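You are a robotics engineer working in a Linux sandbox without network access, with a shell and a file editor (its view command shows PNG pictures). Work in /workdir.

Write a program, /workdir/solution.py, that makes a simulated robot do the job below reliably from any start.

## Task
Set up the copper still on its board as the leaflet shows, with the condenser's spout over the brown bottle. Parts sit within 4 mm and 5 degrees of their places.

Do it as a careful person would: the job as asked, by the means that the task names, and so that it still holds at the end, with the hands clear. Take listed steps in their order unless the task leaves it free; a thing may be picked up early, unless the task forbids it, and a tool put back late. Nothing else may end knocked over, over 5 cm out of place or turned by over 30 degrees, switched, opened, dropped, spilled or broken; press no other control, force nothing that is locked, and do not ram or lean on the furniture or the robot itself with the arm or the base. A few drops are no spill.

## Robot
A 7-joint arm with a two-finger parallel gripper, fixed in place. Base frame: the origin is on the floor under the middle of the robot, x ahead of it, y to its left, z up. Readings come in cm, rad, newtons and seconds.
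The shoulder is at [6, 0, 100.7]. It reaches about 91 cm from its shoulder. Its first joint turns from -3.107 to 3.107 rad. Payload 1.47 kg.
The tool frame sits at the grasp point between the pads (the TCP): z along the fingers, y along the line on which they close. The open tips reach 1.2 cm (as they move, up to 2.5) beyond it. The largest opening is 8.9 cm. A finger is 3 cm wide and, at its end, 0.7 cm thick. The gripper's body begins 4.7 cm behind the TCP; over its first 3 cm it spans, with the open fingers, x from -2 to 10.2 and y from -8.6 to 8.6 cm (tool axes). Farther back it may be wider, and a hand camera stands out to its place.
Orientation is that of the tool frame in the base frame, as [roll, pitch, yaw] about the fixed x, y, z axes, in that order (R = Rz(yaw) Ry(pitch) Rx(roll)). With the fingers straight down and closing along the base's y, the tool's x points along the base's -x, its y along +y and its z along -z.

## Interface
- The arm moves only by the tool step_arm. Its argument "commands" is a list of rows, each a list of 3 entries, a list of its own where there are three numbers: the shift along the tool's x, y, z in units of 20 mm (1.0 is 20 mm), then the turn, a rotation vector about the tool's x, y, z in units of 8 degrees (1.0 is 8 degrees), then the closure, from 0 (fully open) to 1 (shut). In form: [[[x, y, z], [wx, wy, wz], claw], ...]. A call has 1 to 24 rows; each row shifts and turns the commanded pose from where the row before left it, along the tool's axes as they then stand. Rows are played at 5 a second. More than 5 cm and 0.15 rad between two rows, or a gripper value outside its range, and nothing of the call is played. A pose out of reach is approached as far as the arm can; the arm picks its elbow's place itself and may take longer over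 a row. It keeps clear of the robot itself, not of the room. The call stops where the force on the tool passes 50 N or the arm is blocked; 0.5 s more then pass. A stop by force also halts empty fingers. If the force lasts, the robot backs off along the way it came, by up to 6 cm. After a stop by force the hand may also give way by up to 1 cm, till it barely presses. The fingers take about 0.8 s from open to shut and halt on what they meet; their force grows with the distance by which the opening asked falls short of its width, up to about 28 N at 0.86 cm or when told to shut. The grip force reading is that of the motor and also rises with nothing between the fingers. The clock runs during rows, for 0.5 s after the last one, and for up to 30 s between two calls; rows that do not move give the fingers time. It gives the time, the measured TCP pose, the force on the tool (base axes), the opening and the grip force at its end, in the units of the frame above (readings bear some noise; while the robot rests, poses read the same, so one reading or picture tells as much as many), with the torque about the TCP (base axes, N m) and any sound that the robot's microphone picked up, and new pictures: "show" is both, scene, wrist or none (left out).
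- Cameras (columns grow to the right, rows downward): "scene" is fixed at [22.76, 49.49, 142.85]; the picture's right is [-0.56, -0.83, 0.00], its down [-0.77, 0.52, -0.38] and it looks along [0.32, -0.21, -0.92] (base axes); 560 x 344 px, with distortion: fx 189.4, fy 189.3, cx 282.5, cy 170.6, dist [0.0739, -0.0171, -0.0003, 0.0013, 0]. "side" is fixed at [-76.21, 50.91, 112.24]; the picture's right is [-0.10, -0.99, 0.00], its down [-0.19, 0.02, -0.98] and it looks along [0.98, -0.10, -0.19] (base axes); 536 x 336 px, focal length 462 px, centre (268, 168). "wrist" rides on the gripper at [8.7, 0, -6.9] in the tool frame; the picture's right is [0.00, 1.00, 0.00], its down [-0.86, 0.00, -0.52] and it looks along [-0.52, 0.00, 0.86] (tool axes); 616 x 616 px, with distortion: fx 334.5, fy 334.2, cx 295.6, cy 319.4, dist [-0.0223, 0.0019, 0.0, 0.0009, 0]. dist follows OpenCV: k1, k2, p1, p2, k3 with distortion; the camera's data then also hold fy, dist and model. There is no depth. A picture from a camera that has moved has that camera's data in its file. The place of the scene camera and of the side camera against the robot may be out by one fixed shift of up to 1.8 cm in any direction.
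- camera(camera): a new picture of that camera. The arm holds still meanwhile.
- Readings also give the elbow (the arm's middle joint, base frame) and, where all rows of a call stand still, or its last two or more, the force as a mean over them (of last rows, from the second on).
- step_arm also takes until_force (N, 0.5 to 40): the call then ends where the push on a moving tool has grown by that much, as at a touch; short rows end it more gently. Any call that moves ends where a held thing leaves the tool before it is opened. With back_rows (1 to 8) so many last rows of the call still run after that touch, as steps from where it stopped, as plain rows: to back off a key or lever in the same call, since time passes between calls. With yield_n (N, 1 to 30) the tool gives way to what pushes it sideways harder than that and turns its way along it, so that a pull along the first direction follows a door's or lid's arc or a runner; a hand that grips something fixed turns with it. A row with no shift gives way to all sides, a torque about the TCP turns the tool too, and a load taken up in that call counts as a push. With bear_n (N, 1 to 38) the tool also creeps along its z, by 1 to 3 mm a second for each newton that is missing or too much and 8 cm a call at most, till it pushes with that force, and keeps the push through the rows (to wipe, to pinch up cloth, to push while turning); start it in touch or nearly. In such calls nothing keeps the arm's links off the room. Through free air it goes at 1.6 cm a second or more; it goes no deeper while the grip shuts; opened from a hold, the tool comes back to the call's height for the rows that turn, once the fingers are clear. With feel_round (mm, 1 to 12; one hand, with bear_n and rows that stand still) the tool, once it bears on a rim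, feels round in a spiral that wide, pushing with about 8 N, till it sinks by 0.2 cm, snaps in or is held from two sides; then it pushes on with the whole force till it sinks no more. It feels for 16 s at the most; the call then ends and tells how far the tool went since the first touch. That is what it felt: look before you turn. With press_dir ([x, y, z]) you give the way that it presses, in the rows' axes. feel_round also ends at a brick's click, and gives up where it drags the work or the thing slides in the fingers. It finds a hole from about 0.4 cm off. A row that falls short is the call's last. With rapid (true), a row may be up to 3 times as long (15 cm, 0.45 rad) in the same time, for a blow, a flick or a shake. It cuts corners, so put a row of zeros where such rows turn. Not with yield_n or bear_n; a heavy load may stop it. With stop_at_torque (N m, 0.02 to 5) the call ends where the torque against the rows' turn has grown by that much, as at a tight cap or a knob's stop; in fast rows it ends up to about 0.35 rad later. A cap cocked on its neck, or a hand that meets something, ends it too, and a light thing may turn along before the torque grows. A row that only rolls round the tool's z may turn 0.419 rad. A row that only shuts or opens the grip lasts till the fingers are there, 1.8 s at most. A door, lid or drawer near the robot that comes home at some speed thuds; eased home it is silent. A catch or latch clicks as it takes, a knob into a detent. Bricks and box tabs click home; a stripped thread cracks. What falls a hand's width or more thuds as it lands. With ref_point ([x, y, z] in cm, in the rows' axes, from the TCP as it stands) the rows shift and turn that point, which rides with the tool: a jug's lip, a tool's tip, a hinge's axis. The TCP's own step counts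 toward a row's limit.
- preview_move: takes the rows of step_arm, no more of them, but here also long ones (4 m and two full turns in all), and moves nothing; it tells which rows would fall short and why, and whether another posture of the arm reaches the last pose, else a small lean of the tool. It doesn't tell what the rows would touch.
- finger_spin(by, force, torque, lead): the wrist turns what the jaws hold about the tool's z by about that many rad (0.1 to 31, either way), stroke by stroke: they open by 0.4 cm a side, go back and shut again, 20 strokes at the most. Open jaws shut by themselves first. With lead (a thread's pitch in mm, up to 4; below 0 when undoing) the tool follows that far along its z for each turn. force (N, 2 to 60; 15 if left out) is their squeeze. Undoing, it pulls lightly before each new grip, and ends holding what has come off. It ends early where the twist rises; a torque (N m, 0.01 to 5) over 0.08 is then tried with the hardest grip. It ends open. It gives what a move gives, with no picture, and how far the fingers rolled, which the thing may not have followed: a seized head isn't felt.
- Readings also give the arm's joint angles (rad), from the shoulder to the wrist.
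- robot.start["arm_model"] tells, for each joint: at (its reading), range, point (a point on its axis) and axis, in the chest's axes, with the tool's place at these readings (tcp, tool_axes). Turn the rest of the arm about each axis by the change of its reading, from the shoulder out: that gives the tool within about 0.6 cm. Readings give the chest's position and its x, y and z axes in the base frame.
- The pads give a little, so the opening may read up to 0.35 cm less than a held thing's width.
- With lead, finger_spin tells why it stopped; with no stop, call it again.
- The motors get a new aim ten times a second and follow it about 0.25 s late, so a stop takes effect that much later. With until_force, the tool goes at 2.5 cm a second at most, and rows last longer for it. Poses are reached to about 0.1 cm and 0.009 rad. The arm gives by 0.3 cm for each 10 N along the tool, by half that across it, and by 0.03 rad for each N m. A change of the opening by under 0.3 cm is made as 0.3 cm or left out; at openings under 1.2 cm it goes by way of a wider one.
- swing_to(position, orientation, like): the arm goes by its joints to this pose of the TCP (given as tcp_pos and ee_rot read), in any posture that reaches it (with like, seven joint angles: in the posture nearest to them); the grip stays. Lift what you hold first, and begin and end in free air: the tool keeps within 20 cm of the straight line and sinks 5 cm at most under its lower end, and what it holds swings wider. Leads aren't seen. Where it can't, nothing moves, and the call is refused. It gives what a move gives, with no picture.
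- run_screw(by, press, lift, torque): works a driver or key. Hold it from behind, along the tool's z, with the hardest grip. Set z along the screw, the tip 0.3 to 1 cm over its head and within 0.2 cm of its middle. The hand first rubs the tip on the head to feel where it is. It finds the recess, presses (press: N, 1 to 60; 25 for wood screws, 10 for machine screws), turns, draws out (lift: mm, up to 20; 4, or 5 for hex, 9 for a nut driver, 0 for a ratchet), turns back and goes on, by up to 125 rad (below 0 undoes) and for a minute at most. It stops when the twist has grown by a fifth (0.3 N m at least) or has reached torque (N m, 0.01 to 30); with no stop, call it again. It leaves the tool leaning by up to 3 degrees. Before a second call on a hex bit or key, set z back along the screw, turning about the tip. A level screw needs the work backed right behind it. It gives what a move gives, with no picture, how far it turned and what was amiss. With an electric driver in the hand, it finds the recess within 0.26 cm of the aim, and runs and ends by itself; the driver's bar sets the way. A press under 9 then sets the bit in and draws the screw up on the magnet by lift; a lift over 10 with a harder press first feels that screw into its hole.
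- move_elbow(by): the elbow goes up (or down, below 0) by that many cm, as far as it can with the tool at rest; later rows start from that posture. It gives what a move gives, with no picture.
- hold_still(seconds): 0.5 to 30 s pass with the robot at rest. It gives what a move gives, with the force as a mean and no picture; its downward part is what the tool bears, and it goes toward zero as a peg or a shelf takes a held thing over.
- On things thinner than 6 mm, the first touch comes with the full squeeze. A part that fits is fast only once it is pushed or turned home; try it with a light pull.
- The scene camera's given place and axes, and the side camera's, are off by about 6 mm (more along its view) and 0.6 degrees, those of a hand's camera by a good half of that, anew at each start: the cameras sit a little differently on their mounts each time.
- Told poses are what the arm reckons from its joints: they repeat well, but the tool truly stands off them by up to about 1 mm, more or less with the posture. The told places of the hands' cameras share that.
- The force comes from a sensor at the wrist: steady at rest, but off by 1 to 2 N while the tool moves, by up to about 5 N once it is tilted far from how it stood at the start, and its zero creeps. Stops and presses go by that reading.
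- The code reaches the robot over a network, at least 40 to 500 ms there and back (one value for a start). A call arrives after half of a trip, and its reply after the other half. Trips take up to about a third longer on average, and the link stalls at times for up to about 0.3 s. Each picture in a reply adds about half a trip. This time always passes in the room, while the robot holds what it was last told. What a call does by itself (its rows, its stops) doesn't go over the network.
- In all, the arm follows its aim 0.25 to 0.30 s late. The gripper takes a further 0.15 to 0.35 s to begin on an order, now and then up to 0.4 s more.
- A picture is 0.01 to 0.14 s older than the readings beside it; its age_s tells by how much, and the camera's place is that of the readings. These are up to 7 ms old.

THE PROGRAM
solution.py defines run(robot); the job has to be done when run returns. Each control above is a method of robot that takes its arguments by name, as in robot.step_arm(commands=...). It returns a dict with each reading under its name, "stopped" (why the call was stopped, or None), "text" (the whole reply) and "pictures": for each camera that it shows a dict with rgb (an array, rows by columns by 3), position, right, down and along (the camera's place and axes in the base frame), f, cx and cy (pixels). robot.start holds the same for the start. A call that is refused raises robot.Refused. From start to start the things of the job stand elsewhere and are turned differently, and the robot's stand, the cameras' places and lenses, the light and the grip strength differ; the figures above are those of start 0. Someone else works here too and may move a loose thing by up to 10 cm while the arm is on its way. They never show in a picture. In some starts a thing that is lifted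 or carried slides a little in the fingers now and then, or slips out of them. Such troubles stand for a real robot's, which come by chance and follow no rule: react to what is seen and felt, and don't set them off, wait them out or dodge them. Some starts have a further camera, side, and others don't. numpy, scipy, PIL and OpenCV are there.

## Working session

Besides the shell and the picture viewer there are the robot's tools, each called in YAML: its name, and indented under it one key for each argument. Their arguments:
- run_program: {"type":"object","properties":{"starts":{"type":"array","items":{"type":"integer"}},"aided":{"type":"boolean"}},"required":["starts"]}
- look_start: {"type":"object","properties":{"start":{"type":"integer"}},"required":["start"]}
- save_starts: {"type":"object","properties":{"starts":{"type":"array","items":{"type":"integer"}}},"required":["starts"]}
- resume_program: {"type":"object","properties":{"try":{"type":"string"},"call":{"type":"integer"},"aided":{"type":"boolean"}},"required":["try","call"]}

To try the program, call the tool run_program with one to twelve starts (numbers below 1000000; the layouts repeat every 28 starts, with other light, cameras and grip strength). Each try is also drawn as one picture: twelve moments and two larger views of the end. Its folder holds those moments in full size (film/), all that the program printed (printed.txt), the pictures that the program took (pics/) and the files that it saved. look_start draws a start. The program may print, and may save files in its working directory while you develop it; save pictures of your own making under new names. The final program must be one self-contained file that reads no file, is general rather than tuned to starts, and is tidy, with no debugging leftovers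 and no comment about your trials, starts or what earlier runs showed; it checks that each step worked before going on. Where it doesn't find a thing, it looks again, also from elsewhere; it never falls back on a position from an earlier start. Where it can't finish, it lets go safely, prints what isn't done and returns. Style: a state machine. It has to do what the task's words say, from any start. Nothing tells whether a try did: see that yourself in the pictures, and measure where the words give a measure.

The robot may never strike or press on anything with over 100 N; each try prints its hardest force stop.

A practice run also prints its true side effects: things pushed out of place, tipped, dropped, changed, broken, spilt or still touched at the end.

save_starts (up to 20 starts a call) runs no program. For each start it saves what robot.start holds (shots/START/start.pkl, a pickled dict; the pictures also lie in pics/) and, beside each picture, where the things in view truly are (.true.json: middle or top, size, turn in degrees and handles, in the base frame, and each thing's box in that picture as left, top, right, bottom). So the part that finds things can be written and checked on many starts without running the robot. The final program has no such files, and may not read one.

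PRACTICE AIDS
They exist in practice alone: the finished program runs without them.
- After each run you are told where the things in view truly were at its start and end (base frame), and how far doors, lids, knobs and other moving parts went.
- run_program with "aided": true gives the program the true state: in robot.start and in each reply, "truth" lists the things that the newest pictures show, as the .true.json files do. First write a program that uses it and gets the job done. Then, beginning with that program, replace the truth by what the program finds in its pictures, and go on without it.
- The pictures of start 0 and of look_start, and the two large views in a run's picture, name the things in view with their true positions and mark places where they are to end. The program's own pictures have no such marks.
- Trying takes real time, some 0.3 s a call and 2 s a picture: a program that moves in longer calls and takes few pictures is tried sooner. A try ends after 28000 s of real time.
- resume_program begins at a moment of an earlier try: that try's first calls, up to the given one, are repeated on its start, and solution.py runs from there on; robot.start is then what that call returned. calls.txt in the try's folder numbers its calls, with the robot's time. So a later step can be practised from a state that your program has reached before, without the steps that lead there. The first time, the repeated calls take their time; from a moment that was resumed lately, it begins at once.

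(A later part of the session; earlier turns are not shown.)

```bash
cd /workdir; cat src/50_find.py src/55_bench.py
```

```text
# ---------------------------------------------------------------------------
# Finding things
# ---------------------------------------------------------------------------

def edge_match(thing, views, others=(), shifts=np.zeros((1, 3))):
    """How well the thing's contour lies on edges, for each shift of the thing."""
    total, count = np.zeros(len(shifts)), 12
    for view in views:
        points, normal = visible_contour(view, thing, others)
        stride = 1 + len(points) * len(shifts) // 150000
        direction = np.round(np.arctan2(normal[::stride, 1], normal[::stride, 0]) * BINS / np.pi).astype(int) % BINS
        pixels = view.pixel(view.project(thing.pose(points[::stride]) + shifts[:, None]))
        total += stride * view.edges()[direction, pixels].sum(1) / 127
        count += len(points)
    return total / count


def colour_match(thing, views, others=()):
    """How much of the thing's visible face has its own colours."""
    total, count = 0.0, 4.0
    for view in views:
        points, materials, area = thing.shape.face(thing.pose.local(view.pose.p))
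        points = thing.pose(points)
        area = area * in_sight(view, points, others)
        total += area @ view.colours()[view.pixel(view.project(points)), materials]
        count += area.sum()
    return total / count


def match(thing, views, others=()):
    return float(np.sqrt(max(edge_match(thing, views, others)[0], 0) * colour_match(thing, views, others)))


def slide(things, views, others, span, axes=np.eye(3)):
    """Each thing shifted within span to where its contour matches best; the best match first."""
    pixel = min(norm(view.pose.p - things[0].centre) / view.K[0, 0] for view in views)
    step = max(2.2 * pixel, max(span) / (6 if min(span) else 20))
    shifts = np.array(list(itertools.product(*[step * np.arange(-int(half / step), int(half / step) + 1)
                                               for half in span]))) @ axes.T
    scores = np.array([edge_match(thing, views, others, shifts) for thing in things])
    return [Thing(things[i].shape, things[i].pose.shifted(shifts[scores[i].argmax()]))
            for i in np.argsort(-scores.max(1))]


def snap(thing, views, slack, others=(), span=(1.0, 1.0, 0), turns=(0,), axes=np.eye(3), about=UP):
    """Shift a thing within span and turn it to where its contour matches best, then refine it."""
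    turned = [Thing(thing.shape, thing.pose.turned(rotation(about * turn), thing.centre)) for turn in turns]
    return refine(slide(turned, views, others, span, axes)[0], views, slack, others, axes=axes)


def share_in_sight(thing, view, others):
    whole = len(thing.shape.contour(thing.pose.local(view.pose.p))[0])
    return len(visible_contour(view, thing, others)[0]) / max(whole, 1)


def best_views(thing, views, others, count):
    """The views that show most of the thing, and largest."""
    return sorted(views, key=lambda view: -share_in_sight(thing, view, others) / norm(view.pose.p - thing.centre))[:count]


def resting(shape, turn):
    """The shape's pose when turned and let down onto the ground, with its middle over the origin."""
    pose = Pose(R=rotation(turn))
    return pose.shifted(-pose(shape.centre) * [1, 1, 0] - UP * pose(shape.skin)[:, 2].min())


def fallen_rests(shape):
    """The ways in which a shape can lie, or lean on something."""
    if shape is PIPE:
        turns = [vec(side * np.pi / 2, 0, 0) for side in (-1, 1)]
    else:
        outline = np.vstack([solid.outline for solid in shape.solids])
        hull = ConvexHull(np.vstack([outline, outline * [-1, 1]]))
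        turns = [vec(0, lean, 0) for lean in rad([20, 40])]
        turns += [vec(0, np.arctan2(out, -up), 0) for (out, up, _), ends in zip(hull.equations, hull.simplices)
                  if out > -1e-6 and up > -0.7 and norm(np.subtract(*hull.points[ends])) > 1.0]
    return [resting(shape, turn) for turn in turns]


class Evidence:
    """Cells in a box above the table, and how much each looks like each material from all sides."""

    def __init__(self, views, frame, low, high, cell):
        self.frame, self.low, self.cell = frame, vec(*low), cell
        ticks = [np.arange(a, b, cell) for a, b in zip(low, high)]
        self.cells = frame(np.stack(np.meshgrid(*ticks, indexing="ij"), -1)).transpose(2, 0, 1, 3)
        total, count = np.float32(0.5 * np.log(0.1)), 0.5
        for view in views:
            uv = view.project(self.cells)
            seen = view.shows(uv)[..., None]
            total = total + np.log(view.colours()[view.pixel(uv)].astype(np.float32) + 0.1) * seen
            count = count + seen
        likeness = (np.exp(total / count) - 0.1) * np.clip(count / 2 - 0.25, 0, 1) ** 2
        self.likeness = np.ascontiguousarray(likeness.transpose(3, 0, 1, 2), np.float32)

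    def explain(self, thing):
        """Clear the cells that a known thing accounts for."""
        self.likeness[:, thing.distance(self.cells, 0.8) < 0.7] = 0

    @staticmethod
    def probes(shape, rest):
        """Points that should have the shape's colours (weight above 0) and points round it that should not."""
        points, normals, rows = rest(shape.skin), shape.normals @ rest.R.T, []
        for material in np.unique(shape.materials):
            own = np.flatnonzero((shape.materials == material) & (normals[:, 2] > -0.5))
            chosen = np.random.default_rng(0).permutation(own)[:50]
            halo = points[chosen] + 1.4 * normals[chosen]
            halo = halo[shape.distance(rest.local(halo), 1.0) > 0.9]
            for group, weight in ((points[chosen] - 0.2 * normals[chosen], 1.0), (halo, -0.5)):
                rows += [(*point, material, weight * np.sqrt(len(own)) / len(chosen)) for point in group]
        rows = np.array(rows, np.float32)
        return rows[:, :3], rows[:, 3].astype(int), rows[:, 4] / np.maximum(rows[:, 4], 0).sum()

    def candidates(self, shape, rests, spins, count):
        """The likeliest things of that shape, each in one of the resting poses and turned on the table."""
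        levels, rows, columns = self.likeness.shape[1:]
        rim = int((norm(np.ptp(shape.bounds.box, axis=0)) + 2) / self.cell) + 1
        padded = np.pad(self.likeness, ((0, 0), (0, 0), (rim, rim), (rim, rim)))
        poses, scores = [], []
        for rest in rests:
            points, materials, weights = self.probes(shape, rest)
            for yaw in np.arange(spins) * 2 * np.pi / spins:
                spin = Pose.upright((0, 0, 0), yaw)
                cells = np.round((spin(points) - UP * self.low[2]) / self.cell).astype(int) + [rim, rim, 0]
                poses.append(spin @ rest)
                scores.append(sum(weight * padded[material, min(max(k, 0), levels - 1), i:i + rows, j:j + columns]
                                  for (i, j, k), material, weight in zip(cells.tolist(), materials, weights)))
        scores, found, reach = np.array(scores), [], int(np.ceil(1.6 / self.cell))
        least = max(0.3 * scores.max(), 0.02)
        while len(found) < count and scores.max() > least:
            r, i, j = np.unravel_index(scores.argmax(), scores.shape)
            found.append(Thing(shape, self.frame @ poses[r].shifted(vec(*(self.low[:2] + self.cell * vec(i, j)), 0))))
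            alike = [shape is not BOARD or abs(wrap(pose.yaw - poses[r].yaw)) < rad(30) for pose in poses]
            scores[alike, max(i - reach, 0):i + reach + 1, max(j - reach, 0):j + reach + 1] = 0
        return found


# ---------------------------------------------------------------------------
# What is known of the table
# ---------------------------------------------------------------------------

# How far a fit may shift along, and turn about, x, y and z.
STANDING = (0.5, 0.5, 0, 0, 0, 0)
STANDING_KEYED = (0.5, 0.5, 0, 0, 0, 0.08)
PERCHED = (0.3, 0.3, 0.3, 0, 0, 0.03)
TUMBLED = (0.5, 0.5, 0.5, 0.15, 0.15, 0.15)
IN_HAND = (0.3, 0.03, 0.3, 0.003, 0.02, 0.003)
UNMOVED = (0.03, 0.03, 0.03, 0, 0, 0)
# How well a fit has to match the pictures.
SURE, LIKELY, DOUBTFUL = 0.38, 0.28, 0.2
PLAY = 0.08  # how far a part may be set off the middle of its base


def find_board(views, height, around):
    """The board's pose, or None."""
    evidence = Evidence(views, Pose(around * [1, 1, 0] + UP * height), (-60, -60, 0), (60, 60, 11.5), 0.9)
    boards = [snap(board, views, (1, 1, 0.7, 0, 0, 0.06), span=(1.4, 1.4, 1.0), turns=rad([-4, -2, 0, 2, 4]))
              for board in evidence.candidates(BOARD, [Pose()], 60, 3)]
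    best = max(boards, key=lambda board: match(board, views), default=None)
    return best.pose if best and match(best, views) > 0.38 else None


def tumble(thing, views, others):
    """The thing refined in every way; it is taken to be upright if it all but is."""
    fit = refine(refine(thing, views, TUMBLED, others), views, TUMBLED, others)
    if fit.pose.lean > rad(5):
        return fit
    upright = Thing(fit.shape, fit.pose.turned(turn_onto(fit.pose.axis, UP), fit.centre))
    return refine(upright, views, PERCHED, others)


def with_spout(body, views, others):
    """The cup whose body is given, turned so that its spout lies where the views show it."""
    poses = [body.pose @ Pose.upright((0, 0, 0), yaw) for yaw in rad(np.arange(0, 360, 6))]
    tints = [colour_match(Thing(SPOUT, pose), views, [body, *others]) for pose in poses]
    poses = [poses[i] @ Pose.upright((0, 0, 0), yaw) for i in np.argsort(tints)[-3:] for yaw in rad([-2, 0, 2])]
    return Thing(CUP, max(poses, key=lambda pose: match(Thing(SPOUT, pose), views, [body, *others])))


class Bench:
    """The board, what stands round it, and the parts whose places are known."""

    def __init__(self, frame):
        self.things = {}
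        self.fixed = set(FITTINGS)  # what is in its place for good
        self.cluttered = True  # whether unknown things may stand on the table
        self.set_board(frame)
        self.set_leaflet(frame @ Pose((6, -10, 0), rotation(vec(0, LEAFLET_LEAN, 0))))

    def set_board(self, frame):
        self.frame = frame
        self.things.update({name: Thing(shape, frame @ Pose(at)) for name, (shape, at) in FITTINGS.items()})

    def set_leaflet(self, pose):
        self.things.update(leaflet=Thing(LEAFLET, pose), foot=Thing(LEAFLET_FOOT, Pose.upright(pose.p, pose.yaw)))

    def others(self, *names):
        return [thing for name, thing in self.things.items() if name not in names]

    def obstacles(self, *names):
        ground = CLUTTER if self.cluttered else TABLE
        return self.others(*names) + [Thing(ground, self.frame), Thing(SURROUNDINGS, self.frame)]

    def missing(self):
        return [part for part in PARTS.values() if part.name not in self.things]

    def loose(self):
        return [name for name in PARTS if name not in self.fixed]

    def bases(self, part):
        return ("head", "coil") if part.shape is PIPE else (part.base,)

    def place(self, part):
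        """Where the part belongs, given where its base stands."""
        base = self.things[part.base].pose
        if part.shape is PIPE:
            head, coil = (self.things[name].pose(UP * self.things[name].shape.height) for name in self.bases(part))
            yaw = np.arctan2(*(coil - head)[1::-1])
            middle = (head + coil) / 2 * [1, 1, 0] + UP * (base.p[2] + part.seat)
            return Pose.upright(middle - level(yaw, PIPE_SPAN / 2), yaw)
        if part.shape is DIAL:
            return Pose.upright(base(WELL + UP * part.seat))
        root, foot = part.base, base(UP * part.seat)
        while root in PARTS:
            root = PARTS[root].base
        off = (self.things[root].pose.p - foot) * [1, 1, 0]  # the play in each joint serves to keep the stack plumb
        return Pose.upright(foot + unit(off) * min(norm(off), PLAY), self.frame.yaw - np.pi / 2)

    def in_place(self, part):
        pose, place = self.things[part.name].pose, self.place(part)
        off, turn = pose.p - place.p, abs(wrap(pose.yaw - place.yaw)) * part.keyed
        return norm(off[:2]) < 0.55 and abs(off[2]) < 0.4 and pose.lean < rad(5) and turn < rad(3.5)

    def without(self, *names):
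        bench = copy.copy(self)
        bench.things = {name: thing for name, thing in self.things.items() if name not in names}
        return bench

    def with_placed(self, names):
        """The bench as it will be with these parts in their places."""
        bench = self.without(*names)
        for name in names:
            bench.things[name] = Thing(PARTS[name].shape, bench.place(PARTS[name]))
        return bench

    def free_spots(self, part, robot):
        """Poses at which the part can wait without being in the way, the best first."""
        if part.shape is PIPE:
            return [self.things["rack"].pose]
        spots = self.frame(list(itertools.product(np.arange(-17, 14, 2.5), np.arange(-31, 32, 2.5), [0])))
        above = spots[:, None] + UP * vec(1.5, 5, 9, 15, 23)[:, None]
        around = self.others(part.name) + self.with_placed(PARTS).others() + [Thing(SURROUNDINGS, self.frame)]
        room = np.min([thing.distance(above, 11.0).min(1) for thing in around], 0)
        order = np.argsort(0.2 * np.abs(norm((spots - robot)[:, :2]) - 55) - room)
        return [Pose(spots[i]) for i in order if room[i] > norm(part.shape.skin[:, :2]).max() + 1.5]

    def measure_fixtures(self, views):
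        board = snap(Thing(BOARD, self.frame), views, (1, 1, 0.7, 0, 0, 0.04), span=(0.8, 0.8, 0.8))
        self.set_board(board.pose)
        self.set_leaflet(snap(self.things["leaflet"], views, (0.5, 0.5, 0, 0, 0, 0.03), [board],
                              span=(3, 7, 0), turns=rad(np.arange(-5, 6))).pose)

    def refitted(self, name, views):
        """The known thing fitted to new views, or None if they don't show it near its place."""
        thing, others = self.things[name], self.others(name)
        keyed = name in PARTS and PARTS[name].keyed
        slack = TUMBLED if thing.pose.lean > rad(1) else STANDING_KEYED if keyed else STANDING
        fit = snap(thing, views, slack, others, (0.5, 0.5, 0))
        return fit if match(fit, views, others) > DOUBTFUL else None

    def relocated(self, name, views):
        """As refitted, for views from several sides and a part that may have come to rest askew or on something."""
        thing, others = self.things[name], self.others(name)
        turns = [np.zeros(3)] + [level(way, lean) for way in rad(np.arange(0, 360, 45)) for lean in rad([10, 20])]
        rough = [Thing(thing.shape, thing.pose.turned(rotation(turn), thing.centre)) for turn in turns]
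        fits = [tumble(guess, views, others) for guess in slide(rough, views, others, (1.0, 1.0, 1.0))[:4]]
        fit, plain = max(fits, key=lambda fit: match(fit, views, others)), self.refitted(name, views)
        needed = 1.07 * match(plain, views, others) if plain else DOUBTFUL
        return fit if match(fit, views, others) > needed else plain

    def gone(self, names, views):
        """Those of the things that the views should show but don't."""
        showing = {name: [view for view in views if share_in_sight(self.things[name], view, self.others(name)) > 0.7]
                   for name in names if name in self.things}
        return [name for name, own in showing.items() if own and not self.refitted(name, own)]

    def standing_guesses(self, part, evidence, views):
        """Fits of an upright part where the evidence is best, and at its place."""
        known, shape = self.others(), CUP_BODY if part.shape is CUP else part.shape
        if shape is PIPE:
            rough = evidence.candidates(PIPE, [Pose(UP * -RACK.bounds.box[0, 2])], 60, 3)
            fits = [snap(thing, views, STANDING_KEYED, known, turns=rad([-3, 0, 3])) for thing in rough]
        else:
            rough = evidence.candidates(shape, [Pose()], 1, 6)
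            rough += [thing for thing in evidence.candidates(shape, [Pose(UP * PLANK.height)], 1, 6)
                      if self.things["plank"].distance(thing.pose.p, 1.0) < 0.3]
            fits = [snap(thing, views, STANDING, known) for thing in rough]
        if all(name in self.fixed for name in self.bases(part)):
            fits.append(snap(Thing(shape, self.place(part)), views, STANDING, known, span=(0.3, 0.3, 0)))
        return fits

    def fallen_guesses(self, part, evidence, views):
        """Fits of a part that may lie, lean or rest on something, where the evidence is best."""
        shape, fits = CUP_BODY if part.shape is CUP else part.shape, []
        rests = [resting(shape, np.zeros(3))] + fallen_rests(shape)
        places = evidence.candidates(shape, [rest.shifted(UP * lift) for rest in rests for lift in (0, 1.2)], 12, 8)
        for place in [place for place in places if not self.taken(place)][:4]:
            foot = place.centre * [1, 1, 0] + UP * (self.frame.p[2] + 0.7)
            near = [other for other in self.others() if other.distance(place.centre, 15.0) < 15]
            rough = [Thing(shape, Pose.upright(foot, yaw) @ rest) for rest in rests for yaw in rad(np.arange(0, 360, 20))
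                     if yaw == 0 or shape is PIPE or np.sin(rest.lean) > 0.1]
            fits += [tumble(thing, views, near)
                     for thing in slide(rough, best_views(place, views, near, 3), near, (1.5, 1.5, 0.9))[:6]]
        return fits

    def taken(self, thing):
        """Whether a loose part is known to stand at the thing's place."""
        return any(name in PARTS and name not in self.fixed and other.shape is not STOVE
                   and norm((thing.centre - other.centre)[:2]) < 2.2 for name, other in self.things.items())

    def overlaps(self, thing):
        skin = thing.pose(thing.shape.skin)
        return self.taken(thing) or any(np.mean(other.distance(skin, 0.0) < -0.3) > 0.15 for other in self.others())

    def accept(self, part, thing, views):
        self.things[part.name] = with_spout(thing, views, self.others()) if thing.shape is CUP_BODY else thing
        if part.shape is PIPE and "rack" not in self.things:
            self.things["rack"] = Thing(RACK, thing.pose)

    def search(self, views, needed=SURE, near=None):
        """Look for the missing parts, first standing, then fallen. Returns the doubtful finds, the best first."""
        middle, reach = (vec(-1.5, 0), vec(24.5, 40)) if near is None else (self.frame.local(near)[:2], vec(6, 6))
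        evidence = Evidence(views, self.frame, (*(middle - reach), 0), (*(middle + reach), 12.5), 0.6)
        for thing in self.others():
            evidence.explain(thing)
        options = []
        for guesses in (self.standing_guesses, self.standing_guesses, self.fallen_guesses):
            for part in self.missing():
                options += [(match(thing, views, self.others()) * (1 - 0.04 * thing.pose.lean), part, thing)
                            for thing in guesses(part, evidence, views)]
            options.sort(key=lambda option: -option[0])
            for score, part, thing in options:
                ripe = part.shape is not DIAL or guesses == self.fallen_guesses  # it looks much the same leaning
                if score > needed and ripe and part.name not in self.things and not self.overlaps(thing):
                    self.accept(part, thing, views)
                    evidence.explain(self.things[part.name])
        return [(part, thing) for score, part, thing in options
                if score > DOUBTFUL and part.name not in self.things and not self.overlaps(thing)]
```

```bash
cd /workdir; cat src/60_arm.py src/70_plan.py src/75_grips.py
```

```text
# ---------------------------------------------------------------------------
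# The arm
# ---------------------------------------------------------------------------

FINGERS_DOWN = np.diag([1.0, -1.0, -1.0])


def hand_pose(point, heading, tilt=0.0, roll=0.0):
    """The camera's side of the hand faces heading, and the fingers lean that way by tilt."""
    return Pose(point, rotation(UP * heading) @ rotation(vec(0, -tilt, 0)) @ rotation(vec(roll, 0, 0)) @ FINGERS_DOWN)


def hand_angles(pose):
    """Heading, tilt and roll of a hand pose."""
    R = pose.R
    return vec(np.arctan2(R[1, 0], R[0, 0]), np.arcsin(R[2, 0]), np.arctan2(-R[2, 1], -R[2, 2]))


def hand_balls(width):
    """The hand as balls (x, y, z, radius) in the tool frame; the fingers' corners have no radius."""
    half, tip = width / 2, finger_reach(width)
    balls = [(9.35, 0, -8.0, 2.1), (6.8, 0, -9.6, 1.6), (-3.8, 0, -9.8, 2.0), (-3.8, 0, -12.6, 2.0)]
    balls += [(0, y, -6.9, 2.3) for y in (-2.2, 0, 2.2)]
    balls += [(*level(angle, 3.4)[:2], -9.7, 1.8) for angle in rad(np.arange(0, 360, 36))]
    balls += [(0, 0, z, 5.2) for z in (-13, -16, -19, -22, -25)]
    base, knuckle, body = vec(half + 0.6, tip - 4.4), vec(4.1 + 0.8 * half, -4 - 0.5 * half), vec(3.2, -8.5)
    links = [base, (2 * base + knuckle) / 3, (base + 2 * knuckle) / 3, knuckle, (knuckle + body) / 2]
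    for side in (-1, 1):
        balls += [(x, side * (half + y), tip - z, 0) for x in (-1.5, -0.5, 0.5, 1.5)
                  for y, z in ((0, 0), (0.7, 0), (0, 1.1), (1.3, 1.1), (0, 2.3), (1.4, 2.3), (0, 3.5), (1.55, 3.5))]
        balls += [(x, side * y, z, 1.2) for x in (-0.8, 0.8) for y, z in links]
    return np.array(balls)


class Kinematics:
    """The arm's joints, with the elbow kept straight above the line to the wrist."""

    MOVING = [0, 1, 3, 4, 5, 6]
    LINK_RADIUS = 6.0

    def __init__(self, start):
        model = start["arm_model"]
        chest = Pose(start["chest position"], np.array(start["chest axes"]).T)
        self.at, self.range = np.array(model["at"]), np.array(model["range"])
        self.points = chest(model["point"])
        self.axes = unit(np.array(model["axis"]) @ chest.R.T)
        self.tool = chest @ Pose(model["tcp"], np.array(model["tool_axes"]).T)
        self.shoulder = self.points[1]
        self.stretch = norm(self.points[3] - self.shoulder) + norm(self.points[5] - self.points[3])

    def azimuth(self, point):
        return np.arctan2(point[..., 1] - self.shoulder[1], point[..., 0] - self.shoulder[0])

    def around(self, azimuth, radius, height):
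        return self.shoulder * [1, 1, 0] + level(azimuth, radius) + UP * height

    def forward(self, joints):
        """For rows of joint angles: the TCP, the tool's axes, and each joint's point and axis."""
        R, p = np.tile(np.eye(3), (len(joints), 1, 1)), np.zeros((len(joints), 3))
        points, axes = [], []
        for point, axis, angle in zip(self.points, self.axes, (joints - self.at).T):
            points.append(R @ point + p)
            axes.append(R @ axis)
            K = np.cross(np.eye(3), axis)
            R = R @ (np.eye(3) + np.sin(angle)[:, None, None] * K + (1 - np.cos(angle))[:, None, None] * (K @ K))
            p = points[-1] - R @ point
        return R @ self.tool.p + p, R @ self.tool.R, np.stack(points, 1), np.stack(axes, 1)

    def solve(self, places, frames):
        """Joint angles for tool poses, how much reach (cm) each has to spare, and points along the forearm."""
        joints = np.tile(vec(0, 0.3, 0, 1.8, 0, 1.3, 0), (len(places), 1))
        joints[:, 0] = self.azimuth(places - 25 * frames[:, :, 2])
        joints[:, 6] = wrap(joints[:, 0] - np.arctan2(frames[:, 0, 1], -frames[:, 1, 1]))
        for _ in range(14):
            p, R, points, axes = self.forward(joints)
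            miss = np.c_[places - p, 20 * Rotation.from_matrix(frames @ R.transpose(0, 2, 1)).as_rotvec()]
            if norm(miss).max() < 0.02:
                break
            J = np.concatenate([np.cross(axes, p[:, None] - points), 20 * axes], 2)[:, self.MOVING]
            step = np.linalg.solve(J @ J.transpose(0, 2, 1) + np.eye(6), J @ miss[..., None])[..., 0]
            joints[:, self.MOVING] += step * np.minimum(1, 0.5 / np.abs(step).max(1, initial=1e-9))[:, None]
        joints[:, 6] = wrap(joints[:, 6])
        spare = np.minimum.reduce([
            self.stretch - norm(points[:, 5] - self.shoulder) - 0.7,
            20 * (np.minimum(joints - self.range[:, 0], self.range[:, 1] - joints).min(1) - 0.2),
            20 * (joints[:, 5] - 0.15),
            20 * (1.4 - np.abs(joints[:, 4]))])
        forearm = points[:, 5, None] - np.arange(0, 31, 5)[:, None] * axes[:, 4, None]
        return joints, np.where(norm(miss) < 0.1, spare, -1.0), forearm

    def posture(self, pose):
        return self.solve(pose.p[None], pose.R[None])[0][0]

    def turning(self, a, b):
        """The change of the hand's angles from a to b, the way round that the last joint allows."""
        start, end, bearing = hand_angles(a), hand_angles(b), self.azimuth(np.array([a.p, b.p]))
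        change = wrap(end - start)
        if abs(change[0]) > 0.3:
            change[0] = wrap(end[0] - bearing[1]) + wrap(bearing[1] - bearing[0]) - wrap(start[0] - bearing[0])
        return change

    def between(self, a, b, spacing=2.0, turn=0.12, eased=False):
        """Poses on the straight way from a to b."""
        start, change = hand_angles(a), self.turning(a, b)
        count = int(np.ceil(max(norm(b.p - a.p) / spacing, norm(change) / turn, 1e-6)))
        pace = np.ones(count)
        if eased:
            pace = np.minimum(np.minimum(np.arange(count + 2) + 1, np.arange(count + 2, 0, -1)), 3.0)
        return [hand_pose(a.p + s * (b.p - a.p), *(start + s * change)) for s in np.cumsum(pace) / pace.sum()]


class Arm:
    """Sends moves to the robot and keeps its last readings."""

    def __init__(self, robot):
        self.robot, self.kin, self.mount = robot, Kinematics(robot.start), Mount()
        self.opening = OPEN
        self.aim = None  # the commanded pose, from which the next row counts
        self.read(robot.start)

    def read(self, reply):
        """Take in a reply; False if the hand isn't where it was sent."""
        self.pose = Pose(reply["tcp_pos"], Rotation.from_euler("xyz", reply["ee_rot"]).as_matrix())
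        self.width, self.joints = reply["grip_width"], vec(*reply["joint angles"])
        leeway = 0.35 + 0.1 * norm(vec(*reply["wrist_force"]))
        if self.aim is None or reply["stopped"] or not self.pose.near(self.aim, leeway, 0.1 * leeway):
            self.aim = self.pose
            return False
        return True

    def follow(self, poses, **options):
        """Go through the poses; False if the robot stopped short."""
        claw = float(np.clip(1 - self.opening / OPEN, 0, 1))
        for first in range(0, len(poses), 24):
            rows = []
            for pose in poses[first:first + 24]:
                step = self.aim.inverse() @ pose
                rows.append([(step.p / 2).tolist(), (Rotation.from_matrix(step.R).as_rotvec() / rad(8)).tolist(), claw])
                self.aim = pose
            if not self.read(self.robot.step_arm(commands=rows, **options)):
                return False
        return True

    def travel(self, stops, spacing=3.5):
        """Go by straight lines from stop to stop."""
        legs = zip([self.aim] + stops, stops)
        return self.follow([pose for a, b in legs for pose in self.kin.between(a, b, spacing, 0.13, eased=True)])

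    def creep(self, goal, spacing, force):
        """Go straight and slowly; False if the hand met something."""
        return self.follow(self.kin.between(self.aim, goal, spacing, 0.02) + [goal], until_force=force)

    def swing(self, pose):
        """Go to a pose in free air by the joints, ending with the elbow up."""
        try:
            reply = self.robot.swing_to(position=pose.p.tolist(), like=self.kin.posture(pose).tolist(),
                                        orientation=Rotation.from_matrix(pose.R).as_euler("xyz").tolist())
        except self.robot.Refused:
            return False
        self.aim = pose
        return self.read(reply)

    def grip(self, opening):
        self.opening = float(np.clip(opening, 0, OPEN))
        return self.follow([self.aim])

    def look(self):
        picture = self.robot.camera(camera="wrist")["pictures"]["wrist"]
        return View(picture, self.pose, self.width, self.mount)


# ---------------------------------------------------------------------------
# Planning
# ---------------------------------------------------------------------------

ROOMY = 3.0
CAMERA = Pose((8.7, 0, -6.9), [[0, -0.857, -0.516], [1, 0, 0], [0, -0.516, 0.857]])


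def stacked(poses):
    return np.array([pose.p for pose in poses]), np.array([pose.R for pose in poses])


def backed(hand, by, slant=0.0):
    """The hand drawn back along its fingers, or at a slant to them in the plane of the pads."""
    return hand.shifted(-by * hand.R @ vec(np.sin(slant), 0, np.cos(slant)))


def clearance(points, radii, obstacles):
    """For each obstacle and each row of balls, the least gap between them, ROOMY at the most."""
    gaps = np.full((len(obstacles), *points.shape[:2]), ROOMY)
    for thing, own in zip(obstacles, gaps):
        local = thing.pose.local(points)
        near = thing.shape.bounds.distance(local) - radii < ROOMY
        if near.any():
            size = np.broadcast_to(radii, near.shape)[near]
            own[near] = thing.shape.distance(local[near], ROOMY + size.max()) - size
    return np.minimum(gaps.min(2), ROOMY)


class Planner:
    """Finds poses and ways for the hand, given as balls with what it holds, among obstacles."""

    def __init__(self, kin, balls, obstacles):
        self.kin, self.balls, self.obstacles = kin, balls, obstacles

    def gaps(self, poses):
        places, frames = stacked(poses)
        points = places[:, None] + self.balls[:, :3] @ frames.transpose(0, 2, 1)
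        return clearance(points, self.balls[:, 3], self.obstacles)

    def rate(self, poses, reserve=0.0):
        """For each pose: the least gap (-inf if out of reach), and a cost for tight gaps and awkward postures."""
        joints, spare, forearm = self.kin.solve(*stacked(poses))
        gaps, able = np.full((len(self.obstacles), len(poses)), -np.inf), np.flatnonzero(spare > reserve)
        if len(able):
            gaps[:, able] = np.minimum(self.gaps([poses[i] for i in able]),
                                       clearance(forearm[able], np.array(self.kin.LINK_RADIUS), self.obstacles))
        awkward = np.maximum(1 - spare / 4, 0) + (joints[:, 6] / 2.2) ** 4 + joints[:, 4] ** 2
        return gaps.min(0), awkward + 3 * np.sum(np.maximum(1 - gaps / 2, 0) ** 3, 0)

    def may_swing(self, joints, pose):
        """Whether the hand stays clear, and much as it points, while the joints go to their proper posture."""
        poses = [Pose(*each) for each in zip(*self.kin.forward(np.linspace(joints, self.kin.posture(pose), 12))[:2])]
        return self.gaps(poses).min() > 2.5 and max(angle_between(each.axis, pose.axis) for each in poses) < rad(30)

    def effort(self, a, b):
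        return np.hypot(norm(b.p - a.p), 20 * norm(self.kin.turning(a, b))) + 4

    def crossroads(self, ends):
        """Poses above the ends, and drawn in toward the robot, through which a way may lead."""
        poses = []
        for end, other in (ends, ends[::-1]):
            azimuth, radius = self.kin.azimuth(end.p), norm((end.p - self.kin.shoulder)[:2])
            heights = [h for h in self.kin.shoulder[2] + np.arange(-14, 17, 5) if h > end.p[2] + 2]
            poses += [backed(end, by) for by in (4, 8, 14)] + [end.shifted(UP * by) for by in (3, 7)]
            for height, drawn in itertools.product([end.p[2]] + heights, (0, 7, 16)):
                if radius - drawn > 33 or (drawn == 0 and height > end.p[2]):
                    point = self.kin.around(azimuth, radius - drawn, height)
                    poses += [Pose(point, end.R), Pose(point, other.R), hand_pose(point, azimuth, rad(15))]
        return poses

    def route(self, start, goal, margin=2.0):
        """The stops of a short way from start to goal that keeps the margin, or None."""
        nodes = [start, goal] + self.crossroads([start, goal])
        gaps = self.rate(nodes)[0]
        nodes = nodes[:2] + [node for node, gap in zip(nodes[2:], gaps[2:]) if gap >= margin]
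        costs = np.array([[self.effort(a, b) if i < j else 0 for j, b in enumerate(nodes)]
                          for i, a in enumerate(nodes)])
        tight = [(end.p, gap - 0.2) for end, gap in zip(nodes, np.maximum(gaps[:2], -15))]
        checked = set()
        for _ in range(400):
            before = dijkstra(costs, directed=False, indices=1, return_predecessors=True)[1]
            if before[0] < 0:
                break
            way = [0]
            while way[-1] != 1:
                way.append(before[way[-1]])
            for i, j in zip(way, way[1:]):
                if (i, j) not in checked:
                    poses = self.kin.between(nodes[i], nodes[j], 1.5)
                    needed = [min(margin, *(gap + 0.15 * norm(pose.p - p) for p, gap in tight)) for pose in poses]
                    if (self.rate(poses)[0] < needed).any():
                        costs[i, j] = costs[j, i] = 0
                        break
                    checked.add((i, j))
            else:
                return [nodes[i] for i in way[1:]]
        return None

    def vantages(self, target, distance, heading, tilt):
        """Hand poses that show the target from about that distance, the nearest to these angles first."""
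        poses, costs = [], []
        for turn, lean, scale, above in itertools.product(
                rad(np.arange(-100, 101, 20)), rad(np.arange(-15, 61, 15)), (0.85, 1, 1.2), rad([-5, 10, 25])):
            hand = hand_pose(target, heading + turn, lean)
            camera = hand @ CAMERA
            poses.append(hand.shifted(target - camera(scale * distance * vec(0, -np.sin(above), np.cos(above)))))
            costs.append(turn ** 2 + 2 * (lean - tilt) ** 2 + 8 * (scale - 1) ** 2 + 3 * (above - rad(10)) ** 2)
        gaps, awkward = self.rate(poses, 0.5)
        return [poses[i] for i in np.argsort(np.array(costs) + 0.3 * awkward) if gaps[i] >= 2.5]

    def hover(self, pose, least):
        """The pose raised by least or more, till it is clear of everything."""
        poses = [pose.shifted(UP * (least + more)) for more in np.arange(0, 6.1, 0.5)]
        gaps = np.minimum(self.rate(poses)[0], 1.8)
        return poses[int(np.argmax(gaps > gaps.max() - 0.1))]


# ---------------------------------------------------------------------------
# Choosing a grip
# ---------------------------------------------------------------------------

HEADINGS = rad(np.arange(0, 360, 10))
USUAL_TILTS = rad([0, 10, 20, 30])
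ALL_TILTS = rad([-45, -38, -30, -15, 0, 10, 20, 30, 40, 50, 55, 60, 70, 80])
SLANTS = rad([0, -25, 25])
STANDOFF = 6.0
EASY, HARD = 2.5, 7.0  # costs


@dataclass
class Grip:
    hold: Hold
    heading: float  # heading and tilt are in the part's frame
    tilt: float
    cost: float = 0.0

    def entry(self):
        """Where the part's axis comes between the pads, in the tool frame, and at which height on the part."""
        tip = finger_reach(self.hold.width)
        x, short = -1.4 * np.clip(self.tilt / rad(45), -1, 1), np.clip(abs(self.tilt) / rad(35) - 1.3, 0, 0.9)
        height = self.hold.low + (1.5 - abs(x)) * abs(np.sin(self.tilt)) + short * np.cos(self.tilt)
        return vec(x, 0, tip - short), height

    @cached_property
    def hand(self):
        """The hand's pose in the part's frame."""
        point, height = self.entry()
        return hand_pose((self.hold.out, 0, height), self.heading, self.tilt) @ Pose(-point)


@dataclass
class Handling:
    """A way to move a part: by which grip, and to which pose."""
    part: Part
    grip: Grip
    goal: Pose
    cost: float


def descents(kin, hands, hold, thing, obstacles):
    """For hand poses at a thing: what it costs to come in and work the fingers (inf if it can't be done),
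    and at which slant to come in."""
    def add(costs, width, back, slant, least):
        able = np.flatnonzero(np.isfinite(costs))
        poses, balls = [backed(hands[i], back, slant) for i in able], hand_balls(width)
        if poses:
            gaps, cost = Planner(kin, balls, obstacles).rate(poses, 0.5)
            free = width == hold.width or Planner(kin, balls, [thing]).gaps(poses)[0] > 0.05
            costs[able] += np.where((gaps >= least) & free, cost / 3, np.inf)
        return costs

    there = add(add(np.zeros(len(hands)), hold.opening, 0, 0, 0.1), hold.width, 0, 0, 0.05)
    ways = []
    for slant in SLANTS:
        costs = np.where(ways[0] < there + 0.2, np.inf, there + 0.2) if ways else there.copy()
        ways.append(add(add(costs, hold.opening, STANDOFF / 2, slant, 0.2), hold.opening, STANDOFF, slant, 0.4))
    return np.min(ways, 0), SLANTS[np.argmin(ways, 0)]


def grips(kin, part, pose, obstacles, holds, tilts):
    """The ways to take a part at that pose."""
    found = []
    for rank, hold in enumerate(holds):
        options = []
        for grip in (Grip(hold, *angles) for angles in itertools.product(HEADINGS, tilts)):
            _, tilt, roll = hand_angles(pose @ grip.hand)
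            if abs(roll) < rad(20) and abs(tilt) < rad(76):
                grip.cost = (0.6 * rank + np.mean((vec(tilt, grip.tilt) / rad(45) - 0.35) ** 2) + (roll / rad(12)) ** 2
                             + max(1.2 - hold.high + grip.entry()[1], 0) + 4 * (hold.out > 0) * np.cos(grip.heading) ** 2)
                options.append(grip)
        costs = descents(kin, [pose @ grip.hand for grip in options], hold, Thing(part.shape, pose), obstacles)[0]
        for grip, cost in zip(options, costs):
            grip.cost += cost
        found += [grip for grip in options if np.isfinite(grip.cost)]
    return found


def handlings(kin, part, pose, place, obstacles):
    """The ways to take a part at pose and to stand it at place, the best first."""
    for holds, tilts in ((part.holds[:1], USUAL_TILTS), (part.holds, ALL_TILTS)):
        taken, found = grips(kin, part, pose, obstacles, holds, tilts), []
        for hold, tilt in {(grip.hold, grip.tilt) for grip in taken}:
            hands = [place @ Grip(hold, heading, tilt).hand for heading in HEADINGS]
            costs = descents(kin, hands, hold, Thing(part.shape, place), obstacles)[0]
            for grip in [grip for grip in taken if (grip.hold, grip.tilt) == (hold, tilt)]:
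                total = costs + 0.1 * np.abs(wrap(place.yaw + HEADINGS - hand_angles(pose @ grip.hand)[0]))
                end = np.argmin(np.abs(HEADINGS - grip.heading) if part.keyed else total)
                if np.isfinite(total[end]):
                    goal = place @ Pose.upright((0, 0, 0), HEADINGS[end] - grip.heading)
                    found.append(Handling(part, grip, goal, grip.cost + total[end]))
        found.sort(key=lambda handling: handling.cost)
        if found and found[0].cost < EASY:
            break
    return found


def laden_balls(width, held):
    """The hand's balls, and points on the thing that it holds (given in the tool frame)."""
    skin = held.pose(held.shape.skin)
    skin = skin[np.unique(np.round(skin / 1.2), axis=0, return_index=True)[1]]
    return np.vstack([hand_balls(width), np.c_[skin, np.zeros(len(skin))]])
```

```bash
cd /workdir; cat src/80_job.py src/90_run.py
```

```text
# ---------------------------------------------------------------------------
# The job
# ---------------------------------------------------------------------------

# Where to look for the board from: turns of the arm about its shoulder, round after round.
LOOKOUTS = rad([[-5, 25, 55], [70, 40, 10], [-20, -45, -70], [85, 110, 135]])
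# Where to look for the parts: x and y in the board's frame, the hand's heading against the board, its tilt.
SURVEYS = ([(-8, -24, -60, 30), (-4, -24, 20, 20), (-12, 0, 0, 15), (-2, 0, 70, 30),
            (6, 22, 50, 35), (-8, 24, -30, 20), (4, 12, -50, 30)],
           [(10, 26, 0, 40), (-10, 26, 60, 20), (-12, 10, -60, 20), (0, -4, 0, 40),
            (-12, -10, 60, 20), (0, -18, -30, 40), (-8, -30, -20, 10)])
# Sideways shifts (cm) with which to try again where a part lands on a rim.
NUDGES = [vec(0, 0, 0)] + [level(angle, size) for size in (0.15, 0.3) for angle in rad([0, 180, 90, 270])]
TOUCH, PUSH = 4.0, 7.0  # N
SEATED = 0.35
TWISTED = 0.3  # the upper arm's roll from which the elbow is set upright again


class Job:
    """A state machine: each state is a method that does one step, checks it and returns the next state."""

    def __init__(self, robot):
        self.arm = Arm(robot)
        self.kin = self.arm.kin
        self.bench = None
        self.part = self.grip = self.goal = None  # what is being moved, how, and where to
        self.parking = False  # whether the goal is only a spot on the table
        self.held = None  # the thing in the fingers, in the tool frame
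        self.views = []
        self.lost = []  # where parts were last seen
        self.shaken = {"thermometer"}  # parts that may not stand upright
        self.vetted = {}  # parts, as they stood, that will still be within reach at their turn
        self.tries = Counter()
        self.problem = None

    def run(self):
        state = self.find_board
        while state:
            try:
                state = state()
            except Exception as error:
                state = self.fail(f"{type(error).__name__} in {state.__name__}: {error}")

    # Helpers

    def again(self, what, limit):
        """Count a try; False once there have been too many."""
        self.tries[what] += 1
        return self.tries[what] <= limit

    def fail(self, problem):
        self.problem = self.problem or problem
        return self.give_up if self.again("give up", 3) else self.report

    def lose(self, names):
        """Forget where these parts are, and with them all that stood on them."""
        bench, names = self.bench, set(names)
        for name, part in PARTS.items():
            if name in names or (name in bench.fixed and names.intersection(bench.bases(part))):
                names.add(name)
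                bench.fixed.discard(name)
                self.lost.append(bench.things.pop(name).centre)
        self.shaken |= names
        return self.look_again

    def planner(self):
        balls = laden_balls(self.arm.width, self.held) if self.held else hand_balls(self.arm.opening)
        return Planner(self.kin, balls, self.bench.obstacles())

    def go(self, *goals):
        """Go to the first of the goals to which there is a free way; False if the hand didn't get there."""
        arm, planner = self.arm, self.planner()
        ways = (planner.route(arm.aim, goal, margin) for margin in (2.0, 0.8) for goal in goals)
        way = next(filter(None, ways), [])
        for stop in way:
            if abs(arm.joints[2]) > TWISTED and planner.may_swing(arm.joints, arm.aim):
                arm.swing(arm.aim)
            if not self.intact() or not arm.travel([stop]):
                return False
        return bool(way)

    def look_at(self, target, distance, heading, tilt):
        """A list with a picture of the target, empty if the hand finds no place to take it from."""
        return [self.arm.look()] if self.go(*self.planner().vantages(target, distance, heading, tilt)[:4]) else []

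    def look_round(self, target, distance):
        bearing = self.kin.azimuth(target)
        return sum((self.look_at(target, distance, bearing + rad(turn), rad(tilt))
                    for turn, tilt in ((-70, 5), (0, 45), (70, 5))), [])

    def standoff(self, hand):
        """The pose from which the hand comes in to the part, or to which it leaves."""
        bench, name = self.bench, self.part.name
        slant = descents(self.kin, [hand], self.grip.hold, bench.things[name], bench.obstacles(name))[1][0]
        return backed(hand, STANDOFF, slant)

    def held_thing(self, hand):
        return Thing(self.held.shape, hand @ self.held.pose)

    def intact(self):
        """False if the fingers have lost what they held."""
        return not self.held or abs(self.arm.width - self.grip.hold.width + 0.1) < 0.6

    def gauge(self, views):
        """Note it if the views show that the part has slid in the fingers."""
        riding = [view.imagined(Pose()) for view in views]
        fit = snap(self.held, riding, IN_HAND, span=(1.0, 0, 1.2))
        if edge_match(fit, riding)[0] > 1.3 * edge_match(refine(self.held, riding, UNMOVED), riding)[0]:
            self.held = fit

    def seated_hand(self):
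        """The hand's pose when what it holds is at its goal."""
        place = self.goal if self.parking else self.bench.place(self.part)
        return Pose.upright(place.p, (place if self.part.keyed else self.goal).yaw) @ self.held.pose.inverse()

    # Finding things

    def find_board(self):
        arm, kin = self.arm, self.kin
        if not self.again("board", len(LOOKOUTS)):
            return self.fail("the board is nowhere to be seen")
        high = kin.shoulder[2] + 17
        arm.travel([arm.aim.shifted(UP * max(high - arm.aim.p[2], 0))])
        turns = LOOKOUTS[self.tries["board"] - 1]
        for turn in sorted(turns, reverse=bool(kin.azimuth(arm.aim.p) > turns[1])):
            arm.swing(hand_pose(kin.around(turn, 44, high), turn, rad(31)))
            self.views.append(arm.look())
        height = table_height(calibrate(arm.mount, self.views))
        frame = height and find_board(self.views, height, kin.around(turns[1], 45, 0))
        if not frame:
            return self.find_board
        self.bench = Bench(frame)
        return self.survey

    def survey(self):
        bench, first = self.bench, not self.tries["survey"]
        stops = SURVEYS[self.tries["survey"] % len(SURVEYS)]
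        self.tries["survey"] += 1
        bench.cluttered, views = True, []
        if (bench.frame.local(self.arm.aim.p)[1] > 0) != (stops[0][1] > 0):
            stops = stops[::-1]
        for x, y, heading, tilt in stops:
            views += self.look_at(bench.frame((x, y, 3)), 34, bench.frame.yaw + rad(heading), rad(tilt))
        if first:
            calibrate(self.arm.mount, self.views + views)
            bench.measure_fixtures(self.views + views)
        self.views = views
        return self.identify

    def look_again(self):
        """Look round the places where parts were last seen."""
        bench, places = self.bench, self.lost
        if not self.again("lost", 15):
            return self.fail("parts keep getting lost")
        bench.cluttered, self.lost, self.views = True, [], []
        self.go(backed(self.arm.aim, 4), self.arm.aim.shifted(UP * 2))
        self.arm.grip(OPEN)
        for i, place in enumerate(places):
            if all(norm((place - other)[:2]) > 8 for other in places[:i]):
                self.views += self.look_round(place * [1, 1, 0] + UP * (bench.frame.p[2] + 4), 32)
        gone = bench.gone(PARTS, self.views)
        if gone:
            self.lose(gone)
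            self.lost = []
        return self.identify

    def identify(self):
        """Find the missing parts in the last pictures, and look closely at the doubtful ones."""
        bench, seen = self.bench, []
        for part, thing in bench.search(self.views):
            if part.name not in bench.things and len(seen) < 4 and all(norm(thing.centre - p) > 3 for p in seen):
                seen.append(thing.centre)
                bench.search(self.look_round(thing.centre, 25), LIKELY, thing.centre)
        if bench.missing() and self.again(("missing", bench.missing()[0].name), 2):
            return self.survey
        bench.cluttered, self.views = False, []
        return self.choose

    # Deciding

    def best_handling(self, bench, name, places):
        """The best way to move a part to the first of the places to which there is one, or None."""
        found = (handlings(self.kin, PARTS[name], bench.things[name].pose, place, bench.obstacles(name))
                 for place in places)
        return next((options[0] for options in found if options), None)

    def way_to_park(self, bench, name):
        return self.best_handling(bench, name, bench.free_spots(PARTS[name], self.kin.shoulder)[:9:4])

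    def rescue(self):
        """A handling that moves a part away before the growing still shuts it in, or None."""
        bench, loose = self.bench, self.bench.loose()
        for turn, name in enumerate(loose):
            thing = bench.things.get(name)
            if turn and thing and self.vetted.get(name) is not thing and bench.things["plank"].distance(thing.centre, 9) < 9:
                future = bench.with_placed(loose[:turn])
                later = self.best_handling(future, name, [future.place(PARTS[name])])
                if later and later.cost < HARD:
                    self.vetted[name] = thing
                    continue
                now = self.way_to_park(bench, name)
                if now and not (later and later.cost < now.cost + 1) and self.again(("rescue", name), 3):
                    return now
        return None

    def make_room(self, name):
        """A handling that parks the part for a new grip, or else a neighbour that is in the hand's way."""
        bench = self.bench
        found = self.way_to_park(bench, name)
        neighbours = [other for other in bench.loose() if other != name and other in bench.things]
        for other in sorted(neighbours, key=lambda other: norm(bench.things[other].centre - bench.things[name].centre))[:3]:
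            if not found and self.way_to_park(bench.without(other), name):
                found = self.way_to_park(bench, other)
        return found

    def choose(self):
        bench = self.bench
        if self.problem:
            return self.give_up
        if not bench.loose():
            return self.inspect
        part = PARTS[bench.loose()[0]]
        if part.name not in bench.things:
            return self.fail(f"the {part.name} is nowhere to be seen")
        if bench.in_place(part):
            bench.fixed.add(part.name)
            return self.choose
        if not self.again(part.name, 10):
            return self.fail(f"the {part.name} doesn't get to its place")
        rescue, direct = self.rescue(), None
        lying = bench.things[part.name].pose.lean > rad(25) and part.shape not in (PIPE, DIAL)
        if not rescue and not lying:
            direct = self.best_handling(bench, part.name, [bench.place(part)])
        handling = rescue or direct or self.make_room(part.name)
        if not handling:
            return self.fail(f"the hand has no room to take the {part.name}")
        self.part, self.grip, self.goal, self.parking = handling.part, handling.grip, handling.goal, not direct
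        return self.approach

    # Moving a part

    def approach(self):
        """Come near in two steps, and see each time that the part and its neighbours are where they were."""
        arm, bench, name = self.arm, self.bench, self.part.name
        thing, arm.opening = bench.things[name], self.grip.hold.opening
        heading, tilt, _ = hand_angles(thing.pose @ self.grip.hand)
        views = self.look_at(thing.centre, 27, heading + rad(30), max(tilt, rad(10)))
        if name in self.shaken:
            views += self.look_at(thing.centre, 22, heading - rad(60), rad(40))
        gone = bench.gone(bench.loose(), views[-1:])
        if gone:
            return self.lose(gone)
        if name in self.shaken and views:
            bench.things[name] = bench.relocated(name, views) or thing
            if angle_between(bench.things[name].pose.axis, thing.pose.axis) > rad(7) and self.again(("askew", name), 3):
                return self.choose
        if not self.go(self.standoff(bench.things[name].pose @ self.grip.hand)):
            return self.lose([name])
        self.views = views + [arm.look()]
        return self.reach if self.confirm() else self.lose([name])

    def confirm(self):
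        """Whether the newest view shows the part where it was; its pose is then refined by all the views."""
        bench, name = self.bench, self.part.name
        fit = bench.refitted(name, self.views[-1:]) and bench.refitted(name, self.views)
        bench.things[name] = fit or bench.things[name]
        return bool(fit)

    def reach(self):
        """Bring the open fingers round the part."""
        arm = self.arm
        hand = self.bench.things[self.part.name].pose @ self.grip.hand
        outside = self.standoff(hand)
        if arm.travel([outside]) and arm.creep(hand, 0.4, TOUCH):
            self.views.append(arm.look())
            if self.confirm():
                return self.grasp
        arm.travel([outside], 1.5)
        return self.lose([self.part.name])

    def grasp(self):
        arm, hold, name = self.arm, self.grip.hold, self.part.name
        arm.grip(hold.width + 0.5)
        arm.grip(hold.width - 1.1)
        if abs(arm.width - hold.width + 0.1) > 0.45:
            arm.grip(hold.opening)
            arm.travel([self.standoff(arm.aim)], 1.5)
            return self.lose([name])
        pose = arm.pose.inverse() @ self.bench.things.pop(name).pose
        middle = pose((hold.out, 0, (hold.low + hold.high) / 2))
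        pose = pose.turned(turn_onto(pose.axis, pose.axis * [1, 0, 1]), middle)  # the pads square and centre it
        self.held = Thing(self.part.shape, pose.shifted(vec(0, -middle[1], 0)))
        return self.lift

    def lift(self):
        """Raise the part straight up till it is clear of what it stood on or in."""
        arm, planner = self.arm, self.planner()
        poses = [arm.aim.shifted(UP * rise) for rise in np.arange(0.8, self.part.depth + 1.7, 0.4)]
        gaps = np.minimum(planner.rate(poses)[0], 0.7)
        arm.creep(poses[int(np.argmax(gaps > gaps.max() - 0.05))], 0.4, 20)
        return self.dropped if not self.intact() else self.set_aside if self.parking else self.carry

    def dropped(self):
        self.lost.append(self.held_thing(self.arm.pose).centre)
        self.shaken.add(self.part.name)
        self.held = None
        self.arm.grip(self.grip.hold.opening)
        return self.look_again

    def peeks(self, view, side):
        """Poses to one side of the part's place from which its base shows past it, the best first."""
        bench, planner = self.bench, self.planner()
        hover = planner.hover(self.seated_hand(), self.part.depth + 2)
        heading = hand_angles(hover)[0]
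        poses = [hover.shifted(level(heading, -back) + level(heading + np.pi / 2, side * aside) + UP * up)
                 for back in (-3, 1, 5, 9) for aside in (3, 7) for up in (0, 4)]
        poses = [pose for pose, gap in zip(poses, planner.rate(poses, 0.3)[0]) if gap > 1.2]

        def worth(pose):
            shares = [share_in_sight(bench.things[name], view.imagined(pose), bench.others(name) + [self.held_thing(pose)])
                      for name in bench.bases(self.part)]
            return min(shares) - 0.02 * norm(pose.p - hover.p)
        return sorted(poses, key=worth, reverse=True)

    def carry(self):
        """Bring the part near its place, and take a picture of it and its base from either side."""
        if not self.again(("carry", self.part.name, self.tries[self.part.name]), 2):
            return self.set_aside
        views = []
        for side in (-1, 1):
            arrived = self.go(*self.peeks(self.views[-1], side)[:3])
            if not self.intact():
                return self.dropped
            if arrived:
                views.append(self.arm.look())
        if not views:
            return self.carry
        self.views = views
        return self.align

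    def align(self):
        """Measure how the part sits in the fingers and where its base stands."""
        bench = self.bench
        self.gauge(self.views[-1:])
        views = [view.without(self.held_thing(view.tool)) for view in self.views]
        for name in bench.bases(self.part):
            fit = bench.refitted(name, views)
            if not fit:
                return self.carry
            bench.things[name] = fit
        return self.seat

    def set_aside(self):
        """Choose a spot on the table for the part in the fingers."""
        bench, part = self.bench, self.part
        if not self.again("set aside", 12):
            return self.fail(f"the {part.name} can't be put down")
        for spot in bench.free_spots(part, self.kin.shoulder)[:40:4]:
            goals = [spot @ Pose.upright((0, 0, 0), yaw) for yaw in HEADINGS[:1 if part.shape is PIPE else None]]
            hands = [goal @ self.held.pose.inverse() for goal in goals]
            costs = descents(self.kin, hands, self.grip.hold, Thing(part.shape, spot), bench.obstacles())[0]
            costs += [0.005 * self.planner().effort(self.arm.aim, hand) for hand in hands]
            if np.isfinite(costs.min()):
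                self.goal, self.parking = goals[costs.argmin()], True
                return self.seat
        return self.fail(f"there is no room for the {part.name}")

    def seat(self):
        """Lower the part till it bears. It is seated if it has gone in by its depth."""
        arm, depth = self.arm, self.part.depth
        hover = self.planner().hover(self.seated_hand(), depth + 2)
        if self.go(hover):
            for count, nudge in enumerate(NUDGES):
                aim = self.seated_hand().shifted(nudge)
                if arm.travel([aim.shifted(UP * (depth + (0.5 if count else 1.2)))], 1.2) and self.intact():
                    arm.creep(aim.shifted(UP * -0.6), 0.12, PUSH)
                if not self.intact():
                    return self.dropped
                if self.proud() and count % 4 == 0:
                    self.gauge([arm.look()])
                if not self.proud():
                    return self.release
                arm.creep(arm.aim.shifted(UP * 0.6), 0.3, 20)
            arm.travel([hover])
        return self.dropped if not self.intact() else self.set_aside if self.parking else self.carry

    def proud(self):
        """Whether the part is higher than its seat."""
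        return self.arm.pose.p[2] - self.seated_hand().p[2] > SEATED

    def release(self):
        arm = self.arm
        self.bench.things[self.part.name] = self.held_thing(self.seated_hand())
        self.held = None
        arm.grip(self.grip.hold.opening)
        arm.travel([self.standoff(arm.aim)], 1.5)
        return self.check

    def check(self):
        """See that the part stands where it was put; if that is in doubt, see from all sides how it stands."""
        bench, name = self.bench, self.part.name
        thing, views = bench.things[name], [self.arm.look()]
        fit = bench.refitted(name, views)
        if not fit or not fit.pose.near(thing.pose, 0.35, 0.05) or self.part.shape is CUP:
            fit = bench.relocated(name, views + self.look_round(thing.centre, 24))
        if not fit:
            return self.lose([name])
        bench.things[name] = fit
        if fit.pose.lean < rad(1) and self.part.shape is not DIAL:
            self.shaken.discard(name)
        return self.choose

    # Ending

    def inspect(self):
        """Look the whole still over."""
        gone = self.bench.gone(PARTS, self.look_round(self.bench.frame((0, 1, 16)), 36))
        return self.lose(gone) if gone else self.withdraw

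    def give_up(self):
        if self.held and self.tries["give up"] == 1:
            return self.set_aside
        if self.held:
            self.arm.creep(self.arm.aim.shifted(UP * (self.bench.frame.p[2] - self.arm.aim.p[2])), 0.4, TOUCH)
            self.held = None
            self.arm.grip(self.grip.hold.opening)
        return self.withdraw if self.bench else self.report

    def withdraw(self):
        kin = self.kin
        azimuth = kin.azimuth(self.bench.frame.p)
        self.go(hand_pose(kin.around(azimuth, 34, kin.shoulder[2] + 15), azimuth, rad(10)))
        return self.report

    def report(self):
        if self.problem:
            print(f"Not in place: {', '.join(self.bench.loose() if self.bench else PARTS)}. Reason: {self.problem}.")
        else:
            print("The still is set up.")
        return None


def run(robot):
    Job(robot).run()
```

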